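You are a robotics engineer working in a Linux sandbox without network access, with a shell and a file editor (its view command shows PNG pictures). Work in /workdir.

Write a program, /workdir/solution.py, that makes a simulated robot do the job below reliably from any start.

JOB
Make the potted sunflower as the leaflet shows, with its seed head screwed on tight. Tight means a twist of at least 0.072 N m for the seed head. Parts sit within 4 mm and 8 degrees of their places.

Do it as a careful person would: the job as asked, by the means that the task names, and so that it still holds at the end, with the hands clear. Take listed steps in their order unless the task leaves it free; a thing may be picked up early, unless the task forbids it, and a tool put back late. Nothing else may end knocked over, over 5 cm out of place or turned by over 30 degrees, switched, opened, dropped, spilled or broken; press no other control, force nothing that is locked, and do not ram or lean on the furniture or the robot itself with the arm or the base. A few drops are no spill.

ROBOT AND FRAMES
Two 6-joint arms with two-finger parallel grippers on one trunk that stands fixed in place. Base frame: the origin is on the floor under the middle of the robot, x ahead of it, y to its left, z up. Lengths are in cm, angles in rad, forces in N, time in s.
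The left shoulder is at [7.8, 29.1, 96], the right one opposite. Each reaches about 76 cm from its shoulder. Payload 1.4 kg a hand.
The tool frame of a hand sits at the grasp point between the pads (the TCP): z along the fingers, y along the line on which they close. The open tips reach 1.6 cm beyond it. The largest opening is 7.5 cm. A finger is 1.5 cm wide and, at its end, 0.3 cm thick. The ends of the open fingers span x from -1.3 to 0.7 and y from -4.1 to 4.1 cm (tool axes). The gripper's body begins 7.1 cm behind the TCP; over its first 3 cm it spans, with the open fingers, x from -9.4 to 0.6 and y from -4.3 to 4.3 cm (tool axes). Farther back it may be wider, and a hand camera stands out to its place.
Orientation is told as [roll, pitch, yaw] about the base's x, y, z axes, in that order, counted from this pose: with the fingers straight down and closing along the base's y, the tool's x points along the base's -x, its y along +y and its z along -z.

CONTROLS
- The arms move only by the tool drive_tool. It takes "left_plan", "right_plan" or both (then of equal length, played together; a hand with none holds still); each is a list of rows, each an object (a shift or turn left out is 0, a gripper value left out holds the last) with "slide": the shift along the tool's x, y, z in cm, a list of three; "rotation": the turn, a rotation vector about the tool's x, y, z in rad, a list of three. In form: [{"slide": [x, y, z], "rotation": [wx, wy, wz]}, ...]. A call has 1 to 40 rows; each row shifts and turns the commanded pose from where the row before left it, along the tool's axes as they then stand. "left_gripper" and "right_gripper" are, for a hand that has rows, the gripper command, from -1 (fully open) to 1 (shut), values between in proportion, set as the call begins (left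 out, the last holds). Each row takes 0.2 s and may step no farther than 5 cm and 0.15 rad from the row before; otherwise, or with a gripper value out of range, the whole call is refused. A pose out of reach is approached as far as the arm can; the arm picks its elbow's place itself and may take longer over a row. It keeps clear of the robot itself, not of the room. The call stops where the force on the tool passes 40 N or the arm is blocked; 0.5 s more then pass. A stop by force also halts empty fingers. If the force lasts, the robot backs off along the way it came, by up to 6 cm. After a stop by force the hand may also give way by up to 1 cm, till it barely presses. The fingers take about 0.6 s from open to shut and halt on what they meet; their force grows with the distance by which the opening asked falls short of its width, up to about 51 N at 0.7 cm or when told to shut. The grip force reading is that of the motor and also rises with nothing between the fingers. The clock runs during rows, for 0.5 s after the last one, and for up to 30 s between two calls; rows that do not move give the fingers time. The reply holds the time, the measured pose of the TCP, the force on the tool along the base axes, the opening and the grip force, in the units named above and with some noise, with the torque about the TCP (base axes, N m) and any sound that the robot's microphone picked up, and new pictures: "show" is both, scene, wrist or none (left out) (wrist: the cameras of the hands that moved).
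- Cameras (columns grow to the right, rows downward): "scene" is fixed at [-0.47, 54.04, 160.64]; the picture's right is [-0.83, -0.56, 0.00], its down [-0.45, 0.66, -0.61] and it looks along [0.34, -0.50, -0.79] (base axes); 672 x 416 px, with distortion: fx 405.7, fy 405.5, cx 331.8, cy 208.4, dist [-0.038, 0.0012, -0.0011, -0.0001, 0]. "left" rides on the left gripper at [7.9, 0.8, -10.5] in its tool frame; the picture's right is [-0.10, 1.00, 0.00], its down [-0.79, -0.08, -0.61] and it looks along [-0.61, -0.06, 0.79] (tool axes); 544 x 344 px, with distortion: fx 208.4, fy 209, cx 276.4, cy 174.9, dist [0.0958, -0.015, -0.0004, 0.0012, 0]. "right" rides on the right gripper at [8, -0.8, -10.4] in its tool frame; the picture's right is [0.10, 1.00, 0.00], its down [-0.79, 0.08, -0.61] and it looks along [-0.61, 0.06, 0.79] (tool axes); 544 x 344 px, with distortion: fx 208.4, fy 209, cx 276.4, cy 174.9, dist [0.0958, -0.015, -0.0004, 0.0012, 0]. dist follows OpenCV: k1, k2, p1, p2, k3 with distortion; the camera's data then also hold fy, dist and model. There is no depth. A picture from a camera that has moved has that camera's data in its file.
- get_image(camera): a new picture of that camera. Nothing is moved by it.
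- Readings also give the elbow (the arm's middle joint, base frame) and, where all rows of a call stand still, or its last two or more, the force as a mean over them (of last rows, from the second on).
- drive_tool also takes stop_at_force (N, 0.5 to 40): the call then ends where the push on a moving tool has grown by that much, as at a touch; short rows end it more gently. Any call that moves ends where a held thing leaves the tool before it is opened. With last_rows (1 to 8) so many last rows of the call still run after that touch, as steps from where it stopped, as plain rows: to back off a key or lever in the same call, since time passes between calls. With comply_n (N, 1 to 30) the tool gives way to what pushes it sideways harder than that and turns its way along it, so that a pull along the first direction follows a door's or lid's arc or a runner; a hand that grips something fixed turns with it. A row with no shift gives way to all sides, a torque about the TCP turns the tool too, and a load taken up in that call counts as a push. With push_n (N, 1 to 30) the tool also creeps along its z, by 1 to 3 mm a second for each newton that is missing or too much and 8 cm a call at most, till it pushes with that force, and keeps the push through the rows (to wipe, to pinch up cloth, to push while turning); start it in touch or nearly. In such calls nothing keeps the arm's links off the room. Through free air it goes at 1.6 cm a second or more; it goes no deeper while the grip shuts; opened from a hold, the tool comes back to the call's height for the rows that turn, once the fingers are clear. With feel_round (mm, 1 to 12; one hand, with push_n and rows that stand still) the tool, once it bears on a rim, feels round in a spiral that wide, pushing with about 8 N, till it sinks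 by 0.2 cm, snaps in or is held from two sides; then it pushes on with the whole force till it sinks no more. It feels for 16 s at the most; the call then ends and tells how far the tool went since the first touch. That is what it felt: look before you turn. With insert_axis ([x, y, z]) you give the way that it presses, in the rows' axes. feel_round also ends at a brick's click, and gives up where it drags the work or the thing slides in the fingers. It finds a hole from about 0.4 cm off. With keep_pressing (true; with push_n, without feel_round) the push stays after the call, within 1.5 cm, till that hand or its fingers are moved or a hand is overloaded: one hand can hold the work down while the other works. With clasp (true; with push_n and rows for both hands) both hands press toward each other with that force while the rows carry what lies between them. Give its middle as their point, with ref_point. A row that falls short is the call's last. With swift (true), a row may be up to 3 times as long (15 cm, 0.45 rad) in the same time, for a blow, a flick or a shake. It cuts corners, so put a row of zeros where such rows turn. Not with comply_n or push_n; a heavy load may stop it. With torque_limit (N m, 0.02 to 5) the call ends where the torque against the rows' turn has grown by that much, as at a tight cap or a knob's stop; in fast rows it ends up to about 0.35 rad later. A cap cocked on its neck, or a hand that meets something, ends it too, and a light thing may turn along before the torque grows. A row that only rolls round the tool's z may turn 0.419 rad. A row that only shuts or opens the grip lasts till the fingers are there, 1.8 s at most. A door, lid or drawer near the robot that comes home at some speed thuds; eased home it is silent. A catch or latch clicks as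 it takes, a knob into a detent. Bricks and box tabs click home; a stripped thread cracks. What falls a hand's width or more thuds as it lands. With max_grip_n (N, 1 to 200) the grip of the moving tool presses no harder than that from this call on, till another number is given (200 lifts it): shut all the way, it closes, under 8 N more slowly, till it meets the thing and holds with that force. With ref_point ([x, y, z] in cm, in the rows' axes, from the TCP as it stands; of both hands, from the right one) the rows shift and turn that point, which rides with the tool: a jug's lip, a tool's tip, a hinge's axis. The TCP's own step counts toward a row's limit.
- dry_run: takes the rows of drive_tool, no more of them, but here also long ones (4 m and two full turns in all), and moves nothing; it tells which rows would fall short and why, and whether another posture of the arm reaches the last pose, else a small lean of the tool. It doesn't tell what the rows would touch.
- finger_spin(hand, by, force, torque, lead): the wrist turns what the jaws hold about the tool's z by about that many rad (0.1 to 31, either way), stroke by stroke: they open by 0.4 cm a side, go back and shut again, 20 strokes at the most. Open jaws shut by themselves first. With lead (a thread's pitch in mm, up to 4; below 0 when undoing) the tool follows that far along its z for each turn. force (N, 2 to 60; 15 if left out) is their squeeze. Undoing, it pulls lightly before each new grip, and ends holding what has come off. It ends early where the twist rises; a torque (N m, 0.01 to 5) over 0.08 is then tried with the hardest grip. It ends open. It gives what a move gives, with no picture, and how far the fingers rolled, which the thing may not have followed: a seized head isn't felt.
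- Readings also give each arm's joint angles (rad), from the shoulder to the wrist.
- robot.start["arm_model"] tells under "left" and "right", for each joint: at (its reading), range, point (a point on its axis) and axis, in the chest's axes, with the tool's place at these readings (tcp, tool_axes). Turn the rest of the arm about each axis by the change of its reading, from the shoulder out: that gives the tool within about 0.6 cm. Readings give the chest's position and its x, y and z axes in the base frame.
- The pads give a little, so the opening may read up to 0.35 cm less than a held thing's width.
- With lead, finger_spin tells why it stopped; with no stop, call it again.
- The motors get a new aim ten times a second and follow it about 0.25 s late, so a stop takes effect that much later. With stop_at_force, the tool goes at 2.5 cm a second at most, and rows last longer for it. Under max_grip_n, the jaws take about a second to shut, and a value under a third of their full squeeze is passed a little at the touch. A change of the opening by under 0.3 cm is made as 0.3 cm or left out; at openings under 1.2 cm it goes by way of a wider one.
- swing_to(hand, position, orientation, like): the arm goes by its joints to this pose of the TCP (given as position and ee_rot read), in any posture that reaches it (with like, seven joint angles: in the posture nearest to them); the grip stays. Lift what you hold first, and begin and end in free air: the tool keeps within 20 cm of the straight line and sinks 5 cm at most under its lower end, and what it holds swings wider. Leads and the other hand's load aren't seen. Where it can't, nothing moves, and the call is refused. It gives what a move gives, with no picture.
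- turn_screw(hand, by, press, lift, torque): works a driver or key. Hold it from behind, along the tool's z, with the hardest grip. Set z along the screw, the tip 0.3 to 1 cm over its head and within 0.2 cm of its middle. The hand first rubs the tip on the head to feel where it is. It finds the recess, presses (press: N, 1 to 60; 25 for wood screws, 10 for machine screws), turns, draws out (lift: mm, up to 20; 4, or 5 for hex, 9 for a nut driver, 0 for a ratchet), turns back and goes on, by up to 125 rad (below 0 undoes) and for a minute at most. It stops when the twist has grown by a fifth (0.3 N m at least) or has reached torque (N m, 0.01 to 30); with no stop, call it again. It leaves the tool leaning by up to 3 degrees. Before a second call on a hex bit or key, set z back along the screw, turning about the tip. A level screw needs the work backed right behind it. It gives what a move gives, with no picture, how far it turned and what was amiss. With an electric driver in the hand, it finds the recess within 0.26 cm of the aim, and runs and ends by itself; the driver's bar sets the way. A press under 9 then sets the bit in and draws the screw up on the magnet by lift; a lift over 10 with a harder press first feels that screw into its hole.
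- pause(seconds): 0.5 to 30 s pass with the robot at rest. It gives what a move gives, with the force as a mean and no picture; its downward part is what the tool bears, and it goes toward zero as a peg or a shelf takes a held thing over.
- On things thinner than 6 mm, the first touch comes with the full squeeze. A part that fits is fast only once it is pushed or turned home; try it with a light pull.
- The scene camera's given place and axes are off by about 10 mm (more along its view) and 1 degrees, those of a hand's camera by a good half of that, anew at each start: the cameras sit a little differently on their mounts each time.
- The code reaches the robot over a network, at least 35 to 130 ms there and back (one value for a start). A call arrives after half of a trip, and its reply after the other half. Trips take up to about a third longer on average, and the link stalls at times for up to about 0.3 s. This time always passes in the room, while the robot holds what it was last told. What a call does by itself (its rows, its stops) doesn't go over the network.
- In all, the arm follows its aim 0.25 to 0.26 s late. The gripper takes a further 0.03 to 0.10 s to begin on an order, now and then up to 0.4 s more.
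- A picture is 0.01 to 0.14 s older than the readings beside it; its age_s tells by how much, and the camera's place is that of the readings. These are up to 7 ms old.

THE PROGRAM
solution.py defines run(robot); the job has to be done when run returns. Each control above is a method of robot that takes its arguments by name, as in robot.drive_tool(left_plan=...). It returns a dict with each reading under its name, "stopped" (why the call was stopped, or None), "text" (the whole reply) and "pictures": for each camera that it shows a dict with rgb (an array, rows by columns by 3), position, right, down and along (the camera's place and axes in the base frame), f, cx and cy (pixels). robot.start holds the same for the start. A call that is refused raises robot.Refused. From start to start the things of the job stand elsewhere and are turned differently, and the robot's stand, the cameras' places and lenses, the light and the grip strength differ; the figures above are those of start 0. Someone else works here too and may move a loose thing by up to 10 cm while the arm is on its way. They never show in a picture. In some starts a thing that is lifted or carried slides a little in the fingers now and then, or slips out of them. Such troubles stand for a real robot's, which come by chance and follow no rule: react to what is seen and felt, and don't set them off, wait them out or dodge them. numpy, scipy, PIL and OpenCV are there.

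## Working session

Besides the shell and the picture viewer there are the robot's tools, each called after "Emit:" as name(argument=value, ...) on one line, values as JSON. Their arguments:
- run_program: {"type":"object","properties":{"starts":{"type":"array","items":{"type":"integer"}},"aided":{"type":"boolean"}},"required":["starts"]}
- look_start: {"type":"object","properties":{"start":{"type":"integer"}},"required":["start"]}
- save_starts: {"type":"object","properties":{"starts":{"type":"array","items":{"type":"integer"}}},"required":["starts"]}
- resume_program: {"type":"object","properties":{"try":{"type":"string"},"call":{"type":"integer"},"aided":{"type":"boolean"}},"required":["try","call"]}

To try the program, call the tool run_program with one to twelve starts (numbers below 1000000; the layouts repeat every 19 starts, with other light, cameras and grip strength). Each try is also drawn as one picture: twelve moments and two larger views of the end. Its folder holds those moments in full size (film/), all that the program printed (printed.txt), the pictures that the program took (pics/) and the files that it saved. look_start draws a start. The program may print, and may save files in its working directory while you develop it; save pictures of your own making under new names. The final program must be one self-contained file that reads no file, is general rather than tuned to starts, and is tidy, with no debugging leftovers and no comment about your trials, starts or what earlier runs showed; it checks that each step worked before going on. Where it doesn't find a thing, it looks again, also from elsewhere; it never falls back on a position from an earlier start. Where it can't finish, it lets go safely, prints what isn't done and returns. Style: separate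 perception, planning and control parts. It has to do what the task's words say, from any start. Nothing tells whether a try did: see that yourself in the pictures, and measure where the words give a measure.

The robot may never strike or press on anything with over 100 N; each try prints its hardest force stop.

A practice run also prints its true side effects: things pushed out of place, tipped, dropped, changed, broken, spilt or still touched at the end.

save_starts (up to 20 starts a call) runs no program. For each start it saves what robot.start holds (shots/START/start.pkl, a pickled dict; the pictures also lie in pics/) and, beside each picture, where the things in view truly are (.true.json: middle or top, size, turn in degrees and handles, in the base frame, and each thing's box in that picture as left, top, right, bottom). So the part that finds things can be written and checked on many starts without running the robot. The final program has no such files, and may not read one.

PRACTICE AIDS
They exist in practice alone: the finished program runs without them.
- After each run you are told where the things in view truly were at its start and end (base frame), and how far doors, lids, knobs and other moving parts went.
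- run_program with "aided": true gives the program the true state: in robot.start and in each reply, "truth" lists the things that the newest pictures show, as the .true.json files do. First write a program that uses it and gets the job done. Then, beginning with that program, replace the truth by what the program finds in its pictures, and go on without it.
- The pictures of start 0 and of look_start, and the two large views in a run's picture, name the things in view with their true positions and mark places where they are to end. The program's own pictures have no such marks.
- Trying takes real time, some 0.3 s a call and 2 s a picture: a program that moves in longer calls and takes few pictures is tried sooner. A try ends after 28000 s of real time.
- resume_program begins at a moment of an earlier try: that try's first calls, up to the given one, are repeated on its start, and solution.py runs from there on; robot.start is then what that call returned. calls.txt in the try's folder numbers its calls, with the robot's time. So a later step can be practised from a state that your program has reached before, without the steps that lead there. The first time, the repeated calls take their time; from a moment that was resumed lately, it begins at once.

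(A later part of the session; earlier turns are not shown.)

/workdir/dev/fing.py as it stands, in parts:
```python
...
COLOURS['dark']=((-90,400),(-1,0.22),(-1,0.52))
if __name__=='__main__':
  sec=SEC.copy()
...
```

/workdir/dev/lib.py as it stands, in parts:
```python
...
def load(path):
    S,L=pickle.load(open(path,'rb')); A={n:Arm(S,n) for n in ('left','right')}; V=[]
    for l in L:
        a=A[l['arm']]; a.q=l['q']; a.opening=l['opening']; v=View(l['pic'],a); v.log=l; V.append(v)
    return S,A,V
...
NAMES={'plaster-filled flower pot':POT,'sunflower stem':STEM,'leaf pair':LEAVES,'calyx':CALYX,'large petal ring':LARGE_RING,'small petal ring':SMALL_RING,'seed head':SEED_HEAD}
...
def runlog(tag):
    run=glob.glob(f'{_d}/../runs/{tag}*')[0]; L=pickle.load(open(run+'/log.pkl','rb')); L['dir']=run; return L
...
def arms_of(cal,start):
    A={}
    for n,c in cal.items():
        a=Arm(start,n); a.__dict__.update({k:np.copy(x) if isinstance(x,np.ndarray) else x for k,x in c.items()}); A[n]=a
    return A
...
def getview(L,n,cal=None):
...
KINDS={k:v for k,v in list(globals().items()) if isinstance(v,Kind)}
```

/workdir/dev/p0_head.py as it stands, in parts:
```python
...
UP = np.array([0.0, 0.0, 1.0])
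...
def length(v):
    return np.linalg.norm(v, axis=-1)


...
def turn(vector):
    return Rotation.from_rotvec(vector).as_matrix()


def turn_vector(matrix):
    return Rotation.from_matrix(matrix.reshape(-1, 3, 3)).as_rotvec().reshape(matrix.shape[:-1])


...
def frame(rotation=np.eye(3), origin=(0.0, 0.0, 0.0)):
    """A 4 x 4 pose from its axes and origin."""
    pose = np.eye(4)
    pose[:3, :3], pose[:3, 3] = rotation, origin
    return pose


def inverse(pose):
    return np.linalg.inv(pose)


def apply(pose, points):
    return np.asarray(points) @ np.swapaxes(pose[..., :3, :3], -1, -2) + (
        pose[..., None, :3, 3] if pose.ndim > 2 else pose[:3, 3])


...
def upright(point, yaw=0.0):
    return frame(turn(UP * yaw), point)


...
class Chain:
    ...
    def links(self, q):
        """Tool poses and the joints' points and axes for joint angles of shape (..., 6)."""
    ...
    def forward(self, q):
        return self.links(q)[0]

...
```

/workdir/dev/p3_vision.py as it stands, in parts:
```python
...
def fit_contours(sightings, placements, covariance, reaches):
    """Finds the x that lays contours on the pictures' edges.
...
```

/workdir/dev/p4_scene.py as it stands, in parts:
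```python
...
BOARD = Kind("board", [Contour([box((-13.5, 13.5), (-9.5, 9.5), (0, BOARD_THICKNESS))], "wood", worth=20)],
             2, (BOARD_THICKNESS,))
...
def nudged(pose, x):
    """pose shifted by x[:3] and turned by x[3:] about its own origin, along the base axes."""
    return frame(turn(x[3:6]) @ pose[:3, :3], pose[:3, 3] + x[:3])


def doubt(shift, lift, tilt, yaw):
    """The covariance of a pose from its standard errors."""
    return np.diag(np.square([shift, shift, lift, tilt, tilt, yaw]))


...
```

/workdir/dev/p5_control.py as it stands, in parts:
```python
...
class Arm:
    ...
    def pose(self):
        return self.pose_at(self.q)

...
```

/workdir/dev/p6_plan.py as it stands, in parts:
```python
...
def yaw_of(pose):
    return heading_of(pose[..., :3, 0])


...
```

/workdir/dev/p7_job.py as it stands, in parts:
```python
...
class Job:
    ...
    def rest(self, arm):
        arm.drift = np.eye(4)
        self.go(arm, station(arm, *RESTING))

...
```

```bash
cd /workdir/dev; cat > cam.py <<'E'
from lib import *
import sys
def fitcam(v,C,things,cov,reaches):
    S=[(v,c) for k,P in things for c in k.contours[:1]]; Ps=np.array([P for k,P in things])
    x,cv,m=fit_contours(S,lambda x: inverse(nudged(C,x))@Ps,cov,reaches)
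    m=np.concatenate(m); return nudged(C,x),cv,(m.mean() if len(m) else 0),len(m)
for n in map(int,sys.argv[1:]):
    L=runlog(f'015_start{n}'); T=L['views'][-1]['truth']; cal=L['views'][-1]['arms']
    est={}
    for f in L['fits']:
        k,(P,C,s)=list(f['found'].items())[0]
        if k not in est or s>est[k][1]: est[k]=(P,s)
    a=np.array([est[k][0][:2,3] for k in est]); b=np.array([[t['centre'][:2] for nm,t in T.items() if NAMES.get(nm) is KINDS[k]][0] for k in est])
    am,bm=a.mean(0),b.mean(0); H=(a-am).T@(b-bm); ang=np.arctan2(H[0,1]-H[1,0],H[0,0]+H[1,1]); G=upright([*bm,0],ang)@frame(origin=[*-am,0])
    print(n,'gauge',ang,bm-am,'res',(apply(G,np.c_[a,0*a[:,0]])[:,:2]-b).round(1).tolist())
    things=[(BOARD,upright([*T[k]['centre'][:2],75],np.radians(T[k]['yaw']))) for k in ('petal board','stem board')]
    for (k,(P,s)),c in zip(est.items(),b):
        t=[t for nm,t in T.items() if NAMES.get(nm) is KINDS[k]][0]
        if t['tilt']<2: things.append((KINDS[k],upright([*c,t['foot_top_z'][0]],yaw_of(G@P))))
    out=[]
    for e in L['views']:
        v=getview(L,e['n'],cal); C,cv,s,m=fitcam(v,G@v.camera,things,doubt(1.2,1,.03,.03),(30,22,15,10,6,4,3,2))
        out.append(dict(n=e['n'],arm=e['arm'],q=v.q,way=e['arms'][e['arm']]['way'],C=C,cov=cv,s=s,m=m,C0=G@v.camera))
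    print(np.round([o['s'] for o in out],1).tolist())
    pickle.dump((L['start'],cal,things,out),open(f'cam{n}.pkl','wb'))
E
(python3 cam.py 0 6 & python3 cam.py 9 14; wait) 2>&1 | cut -c1-520
```

```text
0 gauge -0.038710581089908554 [-1.271 -1.491] res [[0.4, -0.0], [0.0, -0.2], [-0.1, -0.2], [-0.1, 0.1], [-0.1, 0.4], [0.0, -0.1], [-0.0, 0.1]]
[0.9, 0.8, 0.9, 0.9, 0.9, 0.8, 0.9, 0.8, 0.9, 0.9, 0.9, 0.8, 0.9, 0.9, 0.9, 0.9, 0.9, 0.8, 0.9, 0.9, 0.9, 0.9, 0.9, 0.9, 0.8, 0.9, 0.8, 0.9, 0.8, 0.8, 0.8, 0.8, 0.8, 0.8, 0.9, 0.9, 0.9, 0.9, 0.9, 0.8, 0.7, 0.7, 0.9, 0.9, 0.9, 0.9, 0.8, 0.9, 0.9, 0.8, 0.8, 0.8, 0.8, 0.9, 0.8, 0.8, 0.8, 0.8, 0.8, 0.8, 0.8, 0.8, 0.9, 0.8, 0.9, 0.8, 0.8, 0.9, 0.9, 0.8, 0.8, 0.8, 0.8, 0.8, 0.8, 0.8, 0.8, 1.0, 1.0, 0.9, 0.7, 0.7, 0.9, 0.9, 0.8, 0.8, 0.8, 0.8, 0.8, 0.8, 0.8, 0.7, 0.9, 0.7]
6 gauge 0.01901497887664982 [0.102 1.156] res [[0.3, 0.2], [0.2, -0.4], [-0.1, -0.5], [-0.0, 0.3], [-0.1, 0.6], [0.0, -0.2], [-0.2, 0.1]]
[0.8, 0.8, 0.8, 0.8, 0.9, 0.8, 0.8, 0.8, 0.8, 0.8, 0.8, 0.8, 0.8, 0.8, 0.7, 0.7, 0.7, 0.8, 0.7, 0.8, 0.7, 0.8, 0.7, 0.7, 0.9, 0.8, 0.8, 0.8, 0.8, 0.7, 0.8, 0.9, 0.8, 0.9, 0.7, 0.7, 0.7, 0.7, 0.9, 0.8, 0.8, 0.9, 0.9, 0.9, 0.8, 0.7, 0.9, 0.8, 0.7, 0.8, 0.8, 0.8, 0.8, 0.9, 0.8, 0.8, 0.7, 0.7, 0.7, 0.8, 0.8, 0.7, 0.8, 0.8, 0.8, 0.8, 0.8, 0.9, 0.8, 0.8, 0.7, 0.8, 0.7, 0.7, 0.8, 0.7, 0.8, 0.8, 0.8, 0.7, 0.9, 0.8, 0.8, 0.8, 0.8, 0.7, 0.7, 0.8, 0.7, 0.8, 0.8, 0.8, 0.8, 0.8]
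9 gauge 0.023561934125117957 [0.387 0.69 ] res [[0.3, -0.1], [-0.1, -0.3], [-0.0, -0.3], [0.2, 0.2], [-0.3, 0.2], [0.1, -0.0], [-0.2, 0.2]]
[0.8, 0.8, 0.8, 0.8, 0.8, 0.7, 0.8, 0.7, 0.7, 0.7, 0.8, 0.7, 0.8, 0.8, 0.7, 0.7, 0.7, 0.8, 0.7, 0.4, 0.8, 0.8, 0.8, 0.8, 0.8, 0.8, 0.7, 0.7, 0.8, 0.8, 0.8, 0.8, 0.8, 0.8, 0.8, 0.6, 0.7, 0.7, 0.8, 0.8, 0.8, 0.6, 0.7, 0.7, 0.7, 0.8, 0.9, 0.8, 0.8, 0.8, 0.8, 0.8, 0.7, 0.7, 0.8, 0.6, 0.9, 0.9, 0.9, 0.7, 0.8, 0.6, 0.8, 0.6, 0.6, 0.6, 0.8, 0.8, 0.7, 0.7, 0.8, 0.8, 0.9, 0.6, 0.7, 0.8, 0.7, 0.8, 0.8, 0.8, 0.7, 0.8, 0.8, 0.7, 0.7, 0.7, 0.7, 0.7, 0.7, 0.8, 0.8, 0.8, 0.8, 0.8]
14 gauge -0.012257473492883118 [ 0.114 -0.184] res [[0.1, 0.0], [0.0, -0.4], [0.1, -0.1], [-0.2, 0.2], [0.0, 0.2], [-0.0, -0.2], [-0.1, 0.3]]
[0.8, 0.9, 0.8, 0.9, 0.9, 0.8, 0.8, 0.9, 0.8, 0.7, 0.8, 0.8, 0.8, 0.8, 0.8, 0.8, 0.8, 0.8, 0.9, 0.8, 0.8, 0.8, 0.8, 0.8, 0.8, 0.8, 0.9, 0.8, 0.8, 0.7, 0.8, 0.8, 0.8, 0.8, 0.7, 0.8, 0.8, 0.8, 0.8, 0.9, 0.8, 0.8, 0.8, 0.8, 0.8, 0.8, 0.7, 0.7, 0.9, 0.8, 0.8, 0.8, 0.8, 0.8, 0.7, 0.8, 0.7, 0.7, 0.7, 0.8, 0.9, 0.8, 0.9, 0.8, 0.8, 0.8, 0.8, 0.8, 0.7, 0.7, 0.7, 0.7, 0.7, 0.9, 0.9, 0.8, 0.8, 0.8, 0.8, 0.8, 0.8, 0.8, 0.8, 0.8, 0.9, 0.8, 0.8, 0.8, 0.8, 0.7, 0.8, 0.8, 0.8, 0.8]
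```

```bash
cd /workdir/dev; cat > reg.py <<'E'
from lib import *
D=[]
for n in (0,6,9,14):
    S,cal,things,out=pickle.load(open(f'cam{n}.pkl','rb')); A=arms_of(cal,S)
    for nm,a in A.items():
        o=[x for x in out if x['arm']==nm and x['s']>0.6 and x['m']>150]
        W=np.array([np.linalg.cholesky(np.linalg.inv(x['cov']+doubt(.04,.04,.001,.001))).T for x in o])
        D.append(dict(n=n,arm=a,q=np.array([x['q'] for x in o]),way=np.array([x['way'] for x in o]),C=np.array([x['C'] for x in o]),W=W,C0=np.array([x['C0'] for x in o])))
def tau(a,q,masses):
    tool,P,Ax=a.chain.links(q); t=np.zeros(q.shape)
    pts=[((tool@[-3,0,-13,1])[...,:3],6),((P[:,2]+P[:,3])/2,3),((P[:,1]+P[:,2])/2,2)]
    for (p,nj),m in zip(pts,masses): t[:,:nj]+=m*np.sum(np.cross(UP,p[:,None]-P)*Ax,-1)[:,:nj]
    return t/30
def feats(d,names):
    a,q=d['arm'],d['q']; F=[]; T=tau(a,q,(1,0.6,0.6))
    for nm in names:
        kind,js=nm.split(':')
        for j in map(int,js):
            f=np.zeros(q.shape); f[:,j]={'g':T[:,j],'s':np.tanh(T[:,j]*30),'w':d['way'][:,j],'q':q[:,j]-q[:,j].mean(),'c':np.cos(q[:,j]),'n':np.sin(q[:,j]),'h':tau(a,q,(1,0,0))[:,j]}[kind]; F.append(f)
    return np.array(F).reshape(-1,*q.shape)
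def fit(d,names,show=True):
    a=d['arm']; F=feats(d,names); M0=inverse(a.grip)
    def res(x):
        C=a.chain.forward(d['q']+x[:6]+np.tensordot(x[12:],F,1))@nudged(M0,x[6:12])
        return np.c_[d['C'][:,:3,3]-C[:,:3,3],turn_vector(d['C'][:,:3,:3]@np.swapaxes(C[:,:3,:3],1,2))]
    sp=np.r_[[.05]*6,[.2]*3,[.006]*3,[.1]*len(F)]
    r=least_squares(lambda x:np.r_[(d['W']@res(x)[...,None]).ravel(),x/sp],np.zeros(12+len(F)),loss='soft_l1'); e=res(r.x)
    if show: print(d['n'],a.name[0],'cost %4.0f'%r.cost,'rms cm',np.sqrt((e[:,:3]**2).mean(0)).round(2),'mrad',(1000*np.sqrt((e[:,3:]**2).mean(0))).round(),'off',(1000*r.x[:6]).round(),'co',(1000*r.x[12:]).round())
    return r,e
if __name__=='__main__':
    import sys
    for d in D: e=d['C'][:,:3,3]-d['C0'][:,:3,3]; print('now',np.sqrt((e**2).mean(0)).round(2),end=' ')
    print()
    for names in sys.argv[1:]:
        print(names)
        for d in D: fit(d,[x for x in names.split(',') if x])
E
python3 reg.py , g:12345 g:12345,w:012345 | cut -c1-190
```

```text
now [0.81 0.4  0.68] now [0.58 0.53 0.42] now [1.03 0.48 0.91] now [0.81 0.42 0.68] now [1.15 0.54 0.98] now [0.47 0.33 0.38] now [0.76 0.27 0.58] now [0.35 0.39 0.43] 
,
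0 l cost  452 rms cm [0.28 0.17 0.22] mrad [6. 8. 4.] off [ -1. -14.  16. -21.  -2.  12.] co []
0 r cost  992 rms cm [0.44 0.73 0.44] mrad [ 9. 10.  9.] off [ 18. -50.  49. -94.  13.  29.] co []
6 l cost  528 rms cm [0.31 0.25 0.29] mrad [11. 10.  4.] off [  3. -15.  24. -38.   4.  47.] co []
6 r cost  889 rms cm [0.26 0.37 0.21] mrad [11.  8.  5.] off [ 15.  18. -23.  29.  53. -90.] co []
9 l cost  446 rms cm [0.26 0.24 0.21] mrad [8. 8. 5.] off [  1.  -6.   7. -17.   4. -16.] co []
9 r cost  769 rms cm [0.14 0.4  0.34] mrad [8. 6. 5.] off [-11.  40. -28.  35.   4. -13.] co []
14 l cost  471 rms cm [0.27 0.19 0.21] mrad [8. 7. 6.] off [ -7.   3.   3.  -6. -21. -64.] co []
14 r cost  325 rms cm [0.16 0.19 0.14] mrad [4. 5. 5.] off [ 1.  7. -6.  8. 21. 24.] co []
g:12345
0 l cost  389 rms cm [0.22 0.18 0.2 ] mrad [6. 7. 4.] off [ -1. -32.  14. -20.  -2.  13.] co [10.  3. 30. 18. -0.]
0 r cost  888 rms cm [0.46 0.71 0.38] mrad [ 9. 12.  9.] off [ 16. -84.  83. -99.  10.  27.] co [ 19. -19.  -3. -94.  35.]
6 l cost  452 rms cm [0.26 0.27 0.28] mrad [12.  8.  4.] off [  5. -36.  14. -40.   6.  49.] co [11. 14.  8. 15. 21.]
6 r cost  853 rms cm [0.26 0.38 0.19] mrad [10.  8.  5.] off [ 14.  17. -42.  30.  53. -89.] co [  -0.   14.   24. -153.  752.]
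9 l cost  382 rms cm [0.23 0.24 0.17] mrad [8. 7. 5.] off [  1. -27.  11. -19.   7. -15.] co [ 10.   1.  21. -77.  29.]
9 r cost  671 rms cm [0.13 0.4  0.29] mrad [7. 7. 5.] off [-17.  31. -46.  33.  -2. -18.] co [  -1.   15.   76. -203.   79.]
14 l cost  422 rms cm [0.2  0.2  0.19] mrad [8. 4. 6.] off [ -8.  -8.  -4.  -5. -19. -64.] co [  2.   6.  37.  74. 731.]
14 r cost  307 rms cm [0.15 0.18 0.13] mrad [4. 4. 5.] off [  1.   6. -14.   8.  20.  24.] co [-0.  7. 16.  9. 22.]
g:12345,w:012345
0 l cost  336 rms cm [0.23 0.19 0.2 ] mrad [6. 7. 3.] off [ -1. -30.  14. -21.  -2.  13.] co [ 9.  3. 29. 16. 19. -2.  0. -0. -0. -1. -0.]
0 r cost  873 rms cm [0.46 0.73 0.38] mrad [ 9. 12.  9.] off [ 16. -86.  84. -98.  11.  27.] co [  20.  -20.   -1. -122.   28.   -1.   -1.   -0.    0.   -2.   -0.]
6 l cost  429 rms cm [0.26 0.28 0.29] mrad [12.  7.  3.] off [  5. -38.  18. -40.   7.  50.] co [12. 10. 11. 10. 15. -1. -1.  0.  0. -1. -1.]
6 r cost  754 rms cm [0.27 0.34 0.2 ] mrad [10.  7.  4.] off [ 12.  13. -29.  29.  52. -92.] co [   1.    3.   44. -101.  251.   -4.   -2.   -0.   -1.   -1.   -1.]
9 l cost  313 rms cm [0.21 0.24 0.17] mrad [8. 6. 3.] off [  4. -28.  11. -18.   9. -12.] co [ 11.   2.  28. -55.  46.  -3.  -1.  -0.   0.  -2.  -1.]
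9 r cost  607 rms cm [0.13 0.36 0.3 ] mrad [7. 7. 5.] off [-15.  35. -47.  32.  -1. -17.] co [  -1.   17.   68. -151.   -9.   -4.   -0.   -0.   -1.    0.   -0.]
14 l cost  305 rms cm [0.19 0.17 0.2 ] mrad [8. 4. 3.] off [ -7.  -9.  -1.  -5. -20. -62.] co [  3.   4.  34.  62. 737.  -3.  -1.  -1.  -1.  -1.  -2.]
14 r cost  218 rms cm [0.15 0.16 0.13] mrad [4. 4. 4.] off [  1.   7. -13.   9.  20.  24.] co [ -0.   4.  18.   6. 116.  -3.  -1.  -1.  -0.  -1.  -1.]
```

```bash
cd /workdir/dev; python3 reg.py q:012345 c:012345,n:012345 c:012345,n:012345,g:123,w:014 | cut -c1-230; python3 - <<'E'
import pickle,numpy as np
np.set_printoptions(precision=3,suppress=True,linewidth=170)
S=pickle.load(open('/workdir/dev/cam0.pkl','rb'))[0]
m=S['arm_model']['right']
for k in m: print(k,np.array(m[k]).tolist())
E
```

```text
now [0.81 0.4  0.68] now [0.58 0.53 0.42] now [1.03 0.48 0.91] now [0.81 0.42 0.68] now [1.15 0.54 0.98] now [0.47 0.33 0.38] now [0.76 0.27 0.58] now [0.35 0.39 0.43] 
q:012345
0 l cost  401 rms cm [0.26 0.18 0.19] mrad [6. 8. 4.] off [ -1. -16.  18. -21.  -1.  13.] co [-3.  9. -3. -3. -2.  0.]
0 r cost  775 rms cm [0.48 0.63 0.39] mrad [ 9. 12. 12.] off [  12.  -55.   62. -104.   10.   22.] co [19. 34.  9. 12. 11. 10.]
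6 l cost  447 rms cm [0.3  0.22 0.26] mrad [11. 10.  4.] off [  3. -17.  38. -51.   4.  47.] co [ 5.  1. -8. -0.  4.  3.]
6 r cost  819 rms cm [0.26 0.3  0.2 ] mrad [11.  8.  6.] off [ 16.  22. -27.  28.  49. -90.] co [-13.  -9.  -5.  -7.  -3.  -3.]
9 l cost  394 rms cm [0.25 0.23 0.18] mrad [8. 8. 5.] off [  1. -11.  12. -21.   4. -15.] co [-1. 14.  2.  0.  6. -1.]
9 r cost  660 rms cm [0.14 0.33 0.34] mrad [7. 8. 7.] off [-14.  32. -25.  32.  -2. -16.] co [-12. -17. -13. -23.  14.  -4.]
14 l cost  424 rms cm [0.24 0.18 0.21] mrad [8. 6. 5.] off [ -7.  -3.   3.  -1. -21. -64.] co [ -4.  -8.  -7. -10.  -5.  -5.]
14 r cost  290 rms cm [0.15 0.16 0.15] mrad [4. 5. 5.] off [ 1.  5. -6. 13. 20. 24.] co [-5. -7. -5. -6. -9. -1.]
c:012345,n:012345
0 l cost  388 rms cm [0.25 0.18 0.2 ] mrad [6. 7. 4.] off [  1.   3.   6. -18. -11.  13.] co [ -2. -23.  -0.   3.   3.  -2.  -4.   8.  13.  -5.   9.   0.]
0 r cost  763 rms cm [0.48 0.62 0.38] mrad [10. 12. 12.] off [  8. -32.  32. -80. -21.  15.] co [ -2. -26. -18. -21.  -8.   7.  20.  34.  25. -11.  32.  10.]
6 l cost  443 rms cm [0.3  0.23 0.26] mrad [10. 10.  4.] off [  1.  11.  34. -48. -12.  47.] co [ -1. -30.   6.   0.  -1.  -0.   5.   0.   6.  -0.  16.   4.]
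6 r cost  804 rms cm [0.24 0.32 0.2 ] mrad [11.  8.  6.] off [ -5.  34. -33.  26.  20. -92.] co [ 25. -13.   1.  10.  15.   2.  -3.  -9.   8.  -3.  29.  -3.]
9 l cost  387 rms cm [0.25 0.23 0.18] mrad [8. 8. 5.] off [ -5.   4.  10. -26. -12. -17.] co [  7. -17.  -3.   3.  -3.   2.   1.  14.   2.   5.  18.  -1.]
9 r cost  644 rms cm [0.15 0.31 0.33] mrad [7. 8. 7.] off [-19.  17. -36.  51.  -5.  -9.] co [  8.  15.   4.  -4. -13. -10. -11. -11.  19. -31.   2.  -3.]
14 l cost  419 rms cm [0.23 0.18 0.21] mrad [8. 6. 5.] off [ -6. -14.   3.   1. -24. -70.] co [ -1.  12.   8.   6.   5.   7.  -5.  -9.   4. -11.   3.  -5.]
14 r cost  274 rms cm [0.15 0.15 0.15] mrad [3. 4. 5.] off [  1.   8. -12.   8.  31.  13.] co [  1.  -3.   0.   7.   8.  13.  -5.  -5.   8.  -1. -13.  -3.]
c:012345,n:012345,g:123,w:014
0 l cost  317 rms cm [0.23 0.19 0.18] mrad [6. 7. 2.] off [  5. -11.  10. -27. -10.  13.] co [-8. -9. -6. -2.  2. -1.  0. 18. 16.  7.  7.  1. -1. -7. 64. -3.  0. -0.]
0 r cost  711 rms cm [0.46 0.64 0.35] mrad [ 9. 11. 10.] off [ 15. -59.  68. -70. -17.  24.] co [-10. -27. -26. -47. -18.  -0.  19.   3.  41. -11.  31.   9.  24. -50. 131.  -3.  -1.  -2.]
6 l cost  382 rms cm [0.27 0.23 0.27] mrad [11.  9.  3.] off [  8. -40.  44. -50.  -6.  46.] co [ -8. -11.  -6. -11.  -5.   2.   6. -25.   7.  10.  11.   2.  26. -17.  58.  -3.  -1.  -1.]
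6 r cost  706 rms cm [0.24 0.33 0.2 ] mrad [10.  9.  5.] off [ -4. -39. -23.  41.  38. -92.] co [ 18.  -9. -11.   7.   5.  -1.   1. -81.   2.  -6.   9.  -3.  56. -13. -14.  -3.  -2.  -1.]
9 l cost  291 rms cm [0.21 0.22 0.16] mrad [8. 7. 4.] off [ -4. -45.  13. -29.  12. -12.] co [  6.   7.  -7.   2. -10.  -0.   7.  -4.  -4.  10.  -4.  -0.  20.   2.  29.  -3.  -1.  -2.]
9 r cost  572 rms cm [0.14 0.3  0.29] mrad [7. 7. 7.] off [ -7. -30. -43.  57.   9. -14.] co [ -4.  32.  -1. -13. -10.  -3. -11. -46.   7. -26. -11.  -2.  28.  10.  11.  -3.  -1.   1.]
14 l cost  304 rms cm [0.18 0.17 0.2 ] mrad [8. 4. 3.] off [-10. -37.  -6.   7. -18. -62.] co [  2.  16.  -6. -16.   6.  -1.   1. -11.   6.  -5.  -2.  -4.  14.   2.  60.  -3.  -1.  -1.]
14 r cost  187 rms cm [0.14 0.13 0.13] mrad [4. 4. 4.] off [ -0.   3. -17.  13.  34.  16.] co [  3.   1.  -2.  -5.   4.  10.  -3.   0.   5.  -3. -15.  -4.   1.   5.  26.  -3.  -1.  -0.]
at [-0.4304, 0.11345, 0.0, 1.60675, 1.42593, 1.57411, -0.42185]
range [[-2.58309, 3.01942], [-1.53589, 2.05949], [0.0, 0.0], [0.03491, 3.05433], [-1.53589, 1.53589], [0.03491, 3.10669], [-2.05949, 2.05949]]
point [[6.0, -30.0, -4.09], [7.82, -30.83, 0.0], [7.82, -30.83, 0.0], [10.54, -32.08, 26.23], [33.37, -42.56, 28.52], [36.92, -44.19, 21.1], [33.31, -42.55, 17.59]]
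axis [[0.0, 0.0, 1.0], [0.4172, 0.9088, 0.0], [0.0, 0.0, 0.0], [0.4172, 0.9088, 0.0], [0.4172, 0.9088, 0.0], [-0.9088, 0.4172, 0.0046], [-0.0055, -0.0011, -1.0]]
slides [False, False, False, False, False, False, False]
tcp [28.84, -42.53, 4.51]
tool_axes [[-1.0, 0.0085, 0.0055], [0.0085, 1.0, -0.0012], [-0.0055, -0.0011, -1.0]]
```

```bash
cd /workdir/dev; cat > reg2.py <<'E'
from reg import *
def fk(a,q,E):
    ch=a.chain; pose=np.broadcast_to(np.eye(4),q.shape[:-1]+(4,4))
    h=np.arctan2(-ch.axes[1][0],ch.axes[1][1]); B=turn(UP*h)
    for j,(p,ax,cr) in enumerate(zip(ch.points,ch.axes,ch.cross)):
        R=turn(B@E[j,3:]); pose=pose@frame(R,p-R@p+B@E[j,:3])
        an=(q[...,j]-ch.rest[j])[...,None,None]; R=np.eye(3)+np.sin(an)*cr+(1-np.cos(an))*(cr@cr)
        J=np.zeros(pose.shape); J[...,:3,:3],J[...,:3,3],J[...,3,3]=R,p-R@p,1; pose=pose@J
    return pose@ch.tool
def fit2(d,names,geo,show=True):
    a=d['arm']; F=feats(d,names); M0=inverse(a.grip); nf=len(F)
    def res(x):
        E=np.zeros((6,6))
        for (j,k),v in zip(geo,x[12+nf:]): E[j,k]=v
        C=fk(a,d['q']+x[:6]+np.tensordot(x[12:12+nf],F,1),E)@nudged(M0,x[6:12])
        return np.c_[d['C'][:,:3,3]-C[:,:3,3],turn_vector(d['C'][:,:3,:3]@np.swapaxes(C[:,:3,:3],1,2))]
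    sp=np.r_[[.05]*6,[.2]*3,[.006]*3,[.03]*nf,[.5 if k<3 else .03 for j,k in geo]]
    r=least_squares(lambda x:np.r_[(d['W']@res(x)[...,None]).ravel(),x/sp],np.zeros(len(sp)),loss='soft_l1',x_scale=sp); e=res(r.x)
    if show: print(d['n'],a.name[0],'%4.0f'%r.cost,np.sqrt((e[:,:3]**2).mean(0)).round(2),(1000*np.sqrt((e[:,3:]**2).mean(0))).round(),'off',np.int32(1000*r.x[:6]),'co',np.int32(1000*r.x[12:12+nf]),np.int32([v*(100 if k<3 else 1000) for (j,k),v in zip(geo,r.x[12+nf:])]))
    return r,e
if __name__=='__main__':
  for names,geo in ((['w:014'],[(0,k) for k in range(5)]),(['w:014'],[(j,k) for j in range(1,6) for k in (3,5)]),(['w:014'],[(j,k) for j in range(1,6) for k in range(3)])):
    print(names,geo)
    for d in D: fit2(d,names,geo)
E
python3 reg2.py | cut -c1-200
```

```text
['w:014'] [(0, 0), (0, 1), (0, 2), (0, 3), (0, 4)]
0 l  169 [0.19 0.12 0.12] [3. 5. 3.] off [ -2  10   7 -23  -6  13] co [-2  0 -1] [-37 -10 -22  11 -19]
0 r  275 [0.29 0.4  0.29] [9. 9. 7.] off [  0  -1   3 -95   8  13] co [-2  0 -1] [-205  -78  -16    1   -8]
6 l  189 [0.13 0.12 0.2 ] [4. 6. 3.] off [  0  10  14 -43   0  48] co [-2  0 -1] [-69 -13 -38  15 -25]
6 r  153 [0.14 0.14 0.12] [4. 5. 3.] off [ 10  29  -1  22  46 -92] co [-3  0 -1] [ 84  21 -28 -15 -25]
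9 l  126 [0.15 0.08 0.17] [3. 4. 3.] off [  1  17   2 -23   5 -12] co [-2  0 -1] [-44 -26 -20  11 -21]
9 r  155 [0.1  0.13 0.12] [3. 3. 3.] off [ 0 23  8 32 -8  0] co [-2  0  0] [102  25 -16   6 -25]
14 l  135 [0.18 0.11 0.18] [3. 3. 5.] off [ -4  16   2  -4 -25 -58] co [-3  0 -1] [ -6   2 -40  12 -20]
14 r  118 [0.17 0.11 0.15] [3. 4. 5.] off [ 3  5  0 11 17 26] co [-2  0 -1] [ 23  12 -29   2  -8]
['w:014'] [(1, 3), (1, 5), (2, 3), (2, 5), (3, 3), (3, 5), (4, 3), (4, 5), (5, 3), (5, 5)]
0 l  346 [0.27 0.18 0.18] [7. 6. 3.] off [-11 -12  16 -19 -53  26] co [-2  1 -1] [  3 -13   0   6   0   2 -12   7  65 -24]
0 r  911 [0.43 0.73 0.44] [9. 9. 8.] off [ 20 -51  47 -88  33  16] co [-1  1 -1] [-13   3  -4  -9   1   0 -11 -10  44  -5]
6 l  493 [0.3  0.24 0.29] [10. 10.  4.] off [ 47 -14  21 -35 -12  34] co [-1  0  0] [ 9 45  7  4 -1 -4 -3  4  7 10]
6 r  668 [0.26 0.27 0.21] [9. 7. 3.] off [ 97  25 -23  32 -53  43] co [-3 -1 -1] [ -13  -80    0  -19    0    1   15   -3 -118  148]
9 l  333 [0.22 0.22 0.16] [7. 6. 3.] off [ -9  -6   9 -15 -77  28] co [-2  0 -1] [  1 -12   0   3   0   3 -16   3 104 -51]
9 r  624 [0.14 0.34 0.34] [6. 6. 3.] off [ 75  40 -28  33 -21  14] co [-2 -1  1] [-19 -87  -3 -11   2   4   5  15  -2  16]
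14 l  330 [0.23 0.12 0.16] [7. 6. 4.] off [ 26   0   4  -2 -84  30] co [-2 -1 -1] [  8  45   0  -6  -1  -2 -18  -2  77 -93]
14 r  223 [0.14 0.13 0.13] [3. 4. 4.] off [-29   7  -7  13 -36 145] co [-3  0  0] [ -1  28  -3   0   1   1  11  -7 -69 129]
['w:014'] [(1, 0), (1, 1), (1, 2), (2, 0), (2, 1), (2, 2), (3, 0), (3, 1), (3, 2), (4, 0), (4, 1), (4, 2), (5, 0), (5, 1), (5, 2)]
0 l  326 [0.22 0.19 0.16] [7. 6. 3.] off [ -5   8 -10 -16   0   8] co [-2  0  0] [-66  -1 -15   6  -1  -6  -6  -1  -2   1  -1   8   1 -20  41]
0 r  799 [0.41 0.76 0.3 ] [ 9. 10.  8.] off [  9   3  -2 -96  13  22] co [-1  0 -1] [-210    2   28    4    2   20   -3    2  -17   16    2  -95   16   23  127]
6 l  430 [0.26 0.28 0.28] [12.  8.  3.] off [  3   8  -4 -36   6  48] co [-1 -1 -1] [-32   3 -10   4   3  -5 -38   3 -13  -5   3   8  -5 -14  47]
6 r  662 [0.23 0.31 0.16] [10.  9.  4.] off [   0   14   -1   20   60 -106] co [-3 -1 -2] [ 71   9  -1   9   9  27  -5   9   7   8   9  85   8  51 -44]
9 l  316 [0.2  0.21 0.15] [7. 6. 3.] off [ -2   4  -5 -18  12 -18] co [-2  0 -1] [-33  -3   1   4  -3   5   5  -3  -4 -14  -3  -5 -15 -24  47]
9 r  596 [0.19 0.34 0.19] [7. 7. 5.] off [-14  19  -1  28   6 -18] co [-3  0  0] [153  -3 -48   5  -3 -19 -23  -3   8 -18  -3 128 -19  41  -3]
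14 l  328 [0.24 0.13 0.2 ] [7. 6. 4.] off [-13   1  -1   0 -13 -69] co [-2  0 -1] [ 33  -7 -31   0  -7  -8  -6  -7   0  -4  -7  61  -4 -15  21]
14 r  222 [0.16 0.16 0.13] [3. 5. 5.] off [ 0  4 -3  9 21 23] co [-3  0  0] [ 29  -1 -18   2  -1  -9  -7  -1   4   1  -1  36   1  15  21]
```

```bash
cd /workdir/dev; cat > reg3.py <<'E'
from reg import *
def fit3(d,names,flex,show=True):
    a=d['arm']; F=feats(d,names); M0=inverse(a.grip); nf=len(F); q=d['q']
    tool,P,Ax=a.chain.links(q); lev=((tool@[-3,0,-13,1])[...,:3]-a.base+.6*((P[:,2]+P[:,3])/2-a.base)+.6*((P[:,1]+P[:,2])/2-a.base))/30; mom=np.cross(UP,lev)
    def res(x):
        b=x[12+nf:]; R=turn(np.r_[b[3:5],0]+(mom*np.r_[b[5:7],0] if flex else 0*mom)); B=np.tile(np.eye(4),(len(q),1,1)); B[:,:3,:3]=R; B[:,:3,3]=a.base-R@a.base+b[:3]
        C=B@a.chain.forward(q+x[:6]+np.tensordot(x[12:12+nf],F,1))@nudged(M0,x[6:12])
        return np.c_[d['C'][:,:3,3]-C[:,:3,3],turn_vector(d['C'][:,:3,:3]@np.swapaxes(C[:,:3,:3],1,2))]
    sp=np.r_[[.06]*6,[.3]*3,[.006]*3,[.03]*nf,[3]*3,[.03]*(4 if flex else 2)]
    r=least_squares(lambda x:np.r_[(d['W']@res(x)[...,None]).ravel(),x/sp],np.zeros(len(sp)),loss='soft_l1',x_scale=sp); e=res(r.x); b=r.x[12+nf:]
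    if show: print(d['n'],a.name[0],'%4.0f'%r.cost,np.int32(100*np.sqrt((e[:,:3]**2).mean(0))),np.int32(1000*np.sqrt((e[:,3:]**2).mean(0))),'off',np.int32(1000*r.x[:6]),'mt',np.int32(100*r.x[6:9]),np.int32(1000*r.x[9:12]),'co',np.int32(1000*r.x[12:12+nf]),b[:3].round(1),np.int32(1000*b[3:]))
    return r,e
if __name__=='__main__':
  for names,flex in ((['w:014'],0),(['w:014'],1),(['w:014','g:1234'],0),(['w:014','g:1234'],1)):
    print(names,flex)
    for d in D: fit3(d,names,flex)
E
python3 reg3.py | cut -c1-200
```

```text
['w:014'] 0
0 l  168 [18 11 11] [2 5 2] off [ -2  10   7 -23  -6  13] mt [ 20   3 -47] [ 2 -9  0] co [-2  0 -1] [-0.4  0.1 -0.2] [  2 -22]
0 r  270 [29 39 29] [9 8 7] off [  0  -1   2 -94   8  13] mt [ 14   4 -63] [-2 -9  0] co [-2  0 -1] [-2.2  0.1 -0.2] [-2 -8]
6 l  187 [13 11 20] [3 6 2] off [  0  11  14 -43   0  48] mt [ 10   0 -53] [ 0 -9  0] co [-2  0 -1] [-0.7  0.2 -0.4] [  2 -30]
6 r  151 [13 13 12] [4 4 3] off [ 10  29  -1  22  46 -92] mt [ 11   0 -54] [2 0 0] co [-3  0 -1] [ 0.5  0.7 -0.3] [  4 -30]
9 l  125 [14  7 17] [2 4 3] off [  1  17   2 -23   5 -12] mt [ 11   0 -45] [ 1 -8  0] co [-2  0 -1] [-0.5 -0.  -0.2] [  0 -24]
9 r  153 [10 13 12] [3 3 3] off [ 0 23  8 32 -8  0] mt [ 10   1 -32] [ 1 -6  0] co [-2  0  0] [ 1.  -0.2 -0.2] [ -4 -26]
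14 l  134 [18 10 18] [3 2 4] off [ -5  16   1  -4 -25 -58] mt [ -9   0 -52] [1 7 0] co [-3  0 -1] [-0.   0.  -0.4] [  1 -23]
14 r  116 [16 11 14] [2 3 4] off [ 3  5  0 11 17 26] mt [ 28   2 -48] [  0 -15   0] co [-2  0 -1] [ 0.3  0.  -0.3] [-1 -9]
['w:014'] 1
0 l  150 [18 11 11] [2 5 2] off [ -2   2  10 -22  -6  14] mt [ 18   4 -51] [ 2 -9  0] co [-2  0 -1] [-0.3  0.  -0.3] [  2 -24   2   4]
0 r  259 [29 39 28] [9 8 7] off [  0 -12   5 -93   9  12] mt [ 10   5 -66] [-2 -9  0] co [-2  0 -1] [-2.2  0.2 -0.2] [ 0 -5  5  3]
6 l  172 [12 11 20] [3 6 2] off [  0   0  17 -42   0  47] mt [  8   0 -54] [ 0 -9  0] co [-2  0 -1] [-0.6  0.2 -0.4] [  1 -29   3   4]
6 r  144 [13 12 12] [4 4 3] off [ 11  20   0  24  47 -92] mt [  8  -1 -57] [1 0 0] co [-3  0 -1] [ 0.6  0.7 -0.4] [  4 -29   2   3]
9 l  110 [14  8 16] [3 3 3] off [  1   4   5 -23   6 -12] mt [  8   0 -49] [ 2 -7  0] co [-2  0 -1] [-0.5 -0.1 -0.3] [  0 -21   5   4]
9 r  142 [10 13 12] [3 3 3] off [ 1 11 12 34 -7  0] mt [  7   1 -36] [ 1 -6  0] co [-2 -1  0] [ 1.1 -0.2 -0.3] [ -3 -23   4   2]
14 l  129 [17 10 18] [3 2 4] off [ -5  10   3  -3 -25 -58] mt [-11   0 -53] [2 7 0] co [-2  0 -1] [-0.   0.  -0.4] [  1 -22   3   1]
14 r  105 [16 11 14] [2 4 4] off [ 2 -2  1 12 17 26] mt [ 25   4 -51] [  0 -15   0] co [-2  0 -1] [ 0.3  0.  -0.4] [-1 -9  2  3]
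['w:014', 'g:1234'] 0
0 l  141 [17 11 11] [2 4 2] off [ -2   0   9 -23  -5  13] mt [ 23   4 -35] [  2 -10   0] co [-2  0 -1  5  0 20 35] [-0.3  0.  -0.2] [  1 -22]
0 r  253 [28 39 29] [9 8 7] off [  0  -9   6 -95   9  13] mt [ 17   4 -49] [-2 -8  0] co [-2  0 -1  4 -1 19 -4] [-2.2  0.1 -0.1] [-1 -8]
6 l  159 [11 12 19] [3 5 2] off [  0   1  16 -44   1  47] mt [ 18   0 -25] [ 0 -9  0] co [-2  0 -1  4  0 30 52] [-0.7  0.1 -0.2] [  0 -29]
6 r  133 [12 13 11] [4 4 2] off [ 12  22   1  21  47 -91] mt [ 14  -1 -39] [1 0 0] co [-3 -1 -1  3  0 18 69] [ 0.5  0.7 -0.2] [  5 -30]
9 l  105 [14  7 16] [2 3 3] off [  1   6   3 -24   7 -12] mt [ 12   0 -35] [ 2 -8  0] co [-2  0 -1  4  1 15  5] [-0.5 -0.1 -0.1] [  0 -22]
9 r  140 [10 13 12] [3 3 3] off [ 1 14  9 32 -7  0] mt [ 10   1 -26] [ 1 -6  0] co [-2 -1  0  3  1 11 29] [ 1.1 -0.2 -0.2] [ -3 -25]
14 l  117 [16 10 17] [3 2 3] off [ -4   9   3  -6 -25 -58] mt [ -4  -1 -31] [1 7 0] co [-3  0 -1  2  0 19 74] [-0.   0.1 -0.2] [  1 -23]
14 r   95 [15 11 14] [2 3 4] off [ 3 -1 -1 10 17 26] mt [ 30   5 -35] [  0 -16   0] co [-2  0 -1  3  3  9 63] [ 0.3 -0.  -0.2] [ 0 -9]
['w:014', 'g:1234'] 1
0 l  137 [17 10 11] [2 4 2] off [ -2   8   5 -23  -5  13] mt [ 22   5 -37] [  2 -10   0] co [-2  0 -1 18  0 18 49] [-0.3  0.  -0.2] [  1 -24 -15 -14]
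0 r  249 [28 39 29] [9 8 7] off [  0  -3   2 -95   9  13] mt [ 17   2 -50] [-2 -8  0] co [-2  0 -1 22 -2 18 -2] [-2.2  0.2 -0.1] [  0  -4 -17 -20]
6 l  159 [11 12 19] [3 5 2] off [  0   2  16 -44   1  47] mt [ 18   1 -25] [ 0 -9  0] co [-2  0 -1  5  0 29 53] [-0.7  0.1 -0.2] [  0 -29  -1  -1]
6 r  132 [12 13 11] [4 4 2] off [ 12  21   1  22  46 -91] mt [ 14  -1 -39] [1 0 0] co [-3 -1 -1  0  0 18 72] [ 0.6  0.7 -0.2] [  5 -31   3   4]
9 l  105 [14  7 16] [2 3 3] off [  1   6   3 -24   7 -12] mt [ 12   0 -35] [ 2 -8  0] co [-2  0 -1  4  1 15  5] [-0.5 -0.1 -0.1] [  0 -22   0   0]
9 r  139 [10 13 12] [3 3 3] off [ 1 11 10 32 -7  0] mt [ 10   1 -26] [ 1 -6  0] co [-2 -1  0  0  1 11 27] [ 1.1 -0.2 -0.2] [ -2 -24   4   3]
14 l  113 [16  9 17] [3 2 3] off [ -4  14   0  -7 -24 -58] mt [ -6  -2 -33] [1 7 0] co [-3  0 -1 15  1 18 75] [-0.1  0.1 -0.3] [  0 -21 -11 -14]
14 r   95 [15 11 14] [2 3 4] off [ 3  0 -2 10 17 26] mt [ 29   5 -36] [  0 -16   0] co [-2  0 -1  6  3  9 65] [ 0.3 -0.  -0.2] [ 0 -9 -3 -2]
```

```bash
cd /workdir/dev; cat > t.py <<'E'
from reg3 import *
for d in D:
    r,e=fit3(d,['w:014','g:13'],0,False); print(d['n'],d['arm'].name[0],len(e),'median',np.int32(100*np.median(abs(e[:,:3]),0)),(1000*np.median(abs(e[:,3:]),0)).round(1),'worst',np.sort(length(e[:,:3]))[-5:].round(1))
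    if d is D[1]:
        for q,x,W in zip(d['q'],e,d['W']):
            if length(x[:3])>.35: print('    ',q.round(2),x[:3].round(2),(1000*x[3:]).round(),(W@x).round(1))
E
python3 t.py | cut -c1-200
```

```text
0 l 47 median [10  6  9] [1.2 3.4 1.2] worst [0.3 0.4 0.4 0.4 0.6]
0 r 47 median [8 3 6] [1.8 2.7 1.6] worst [1.2 1.3 1.6 1.7 2.1]
     [0.   0.03 1.7  1.4  1.57 0.  ] [-1.06  1.31  0.34] [-27. -19. -19.] [  2.1   3.7  -3.8  -6.6  -5.4 -10.1]
     [0.   0.02 1.7  1.4  1.57 0.01] [-1.33  1.59  0.1 ] [-31. -26. -20.] [  1.1   5.4  -5.4  -8.8  -6.2 -11.1]
     [-0.3  -0.16  1.91  1.04  1.32 -0.66] [ 0.14 -0.21  0.26] [ 1.  4. -1.] [ 1.2 -3.8  2.8  1.3  1.  -1. ]
     [ 0.47  0.21  1.84  1.02  1.51 -0.24] [-0.16  0.12 -0.55] [ -6. -14.   2.] [ 3.4  2.3 -7.1 -6.1 -4.   1.8]
     [ 0.75  0.23  1.98  0.6   1.33 -0.48] [-0.34 -0.49 -1.44] [ 14. -40.   9.] [-0.1 -2.5 -2.2 -2.  -9.1  1.7]
     [ 0.62  0.3   1.29  1.39  1.32 -0.75] [-0.19  0.96  0.9 ] [-28.   5. -10.] [-0.2  0.4 -1.7 -3.2  1.  -2.8]
     [ 0.13  0.05  2.4   0.31  1.54 -0.04] [-0.51  1.02  0.22] [-24.  -8. -30.] [  1.8   4.1  -0.7 -12.    0.8 -15. ]
     [ 0.13  0.05  2.4   0.3   1.54 -0.04] [-0.38  0.89  0.35] [-22.  -2. -25.] [  1.6   4.1   0.3 -10.1   2.6 -13. ]
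6 l 44 median [ 7  7 16] [2.7 4.5 1.6] worst [0.4 0.4 0.4 0.5 0.5]
6 r 47 median [5 6 6] [1.4 2.2 1.9] worst [0.3 0.3 0.4 0.4 0.9]
9 l 46 median [6 4 7] [1.2 2.  1.5] worst [0.4 0.4 0.5 0.5 0.9]
9 r 46 median [4 6 6] [1.5 1.6 1.8] worst [0.3 0.3 0.4 0.4 0.9]
14 l 47 median [5 5 7] [1.4 1.7 2.3] worst [0.4 0.5 0.5 0.5 0.9]
14 r 47 median [6 6 7] [1.4 1.7 2.5] worst [0.4 0.4 0.4 0.4 0.8]
```

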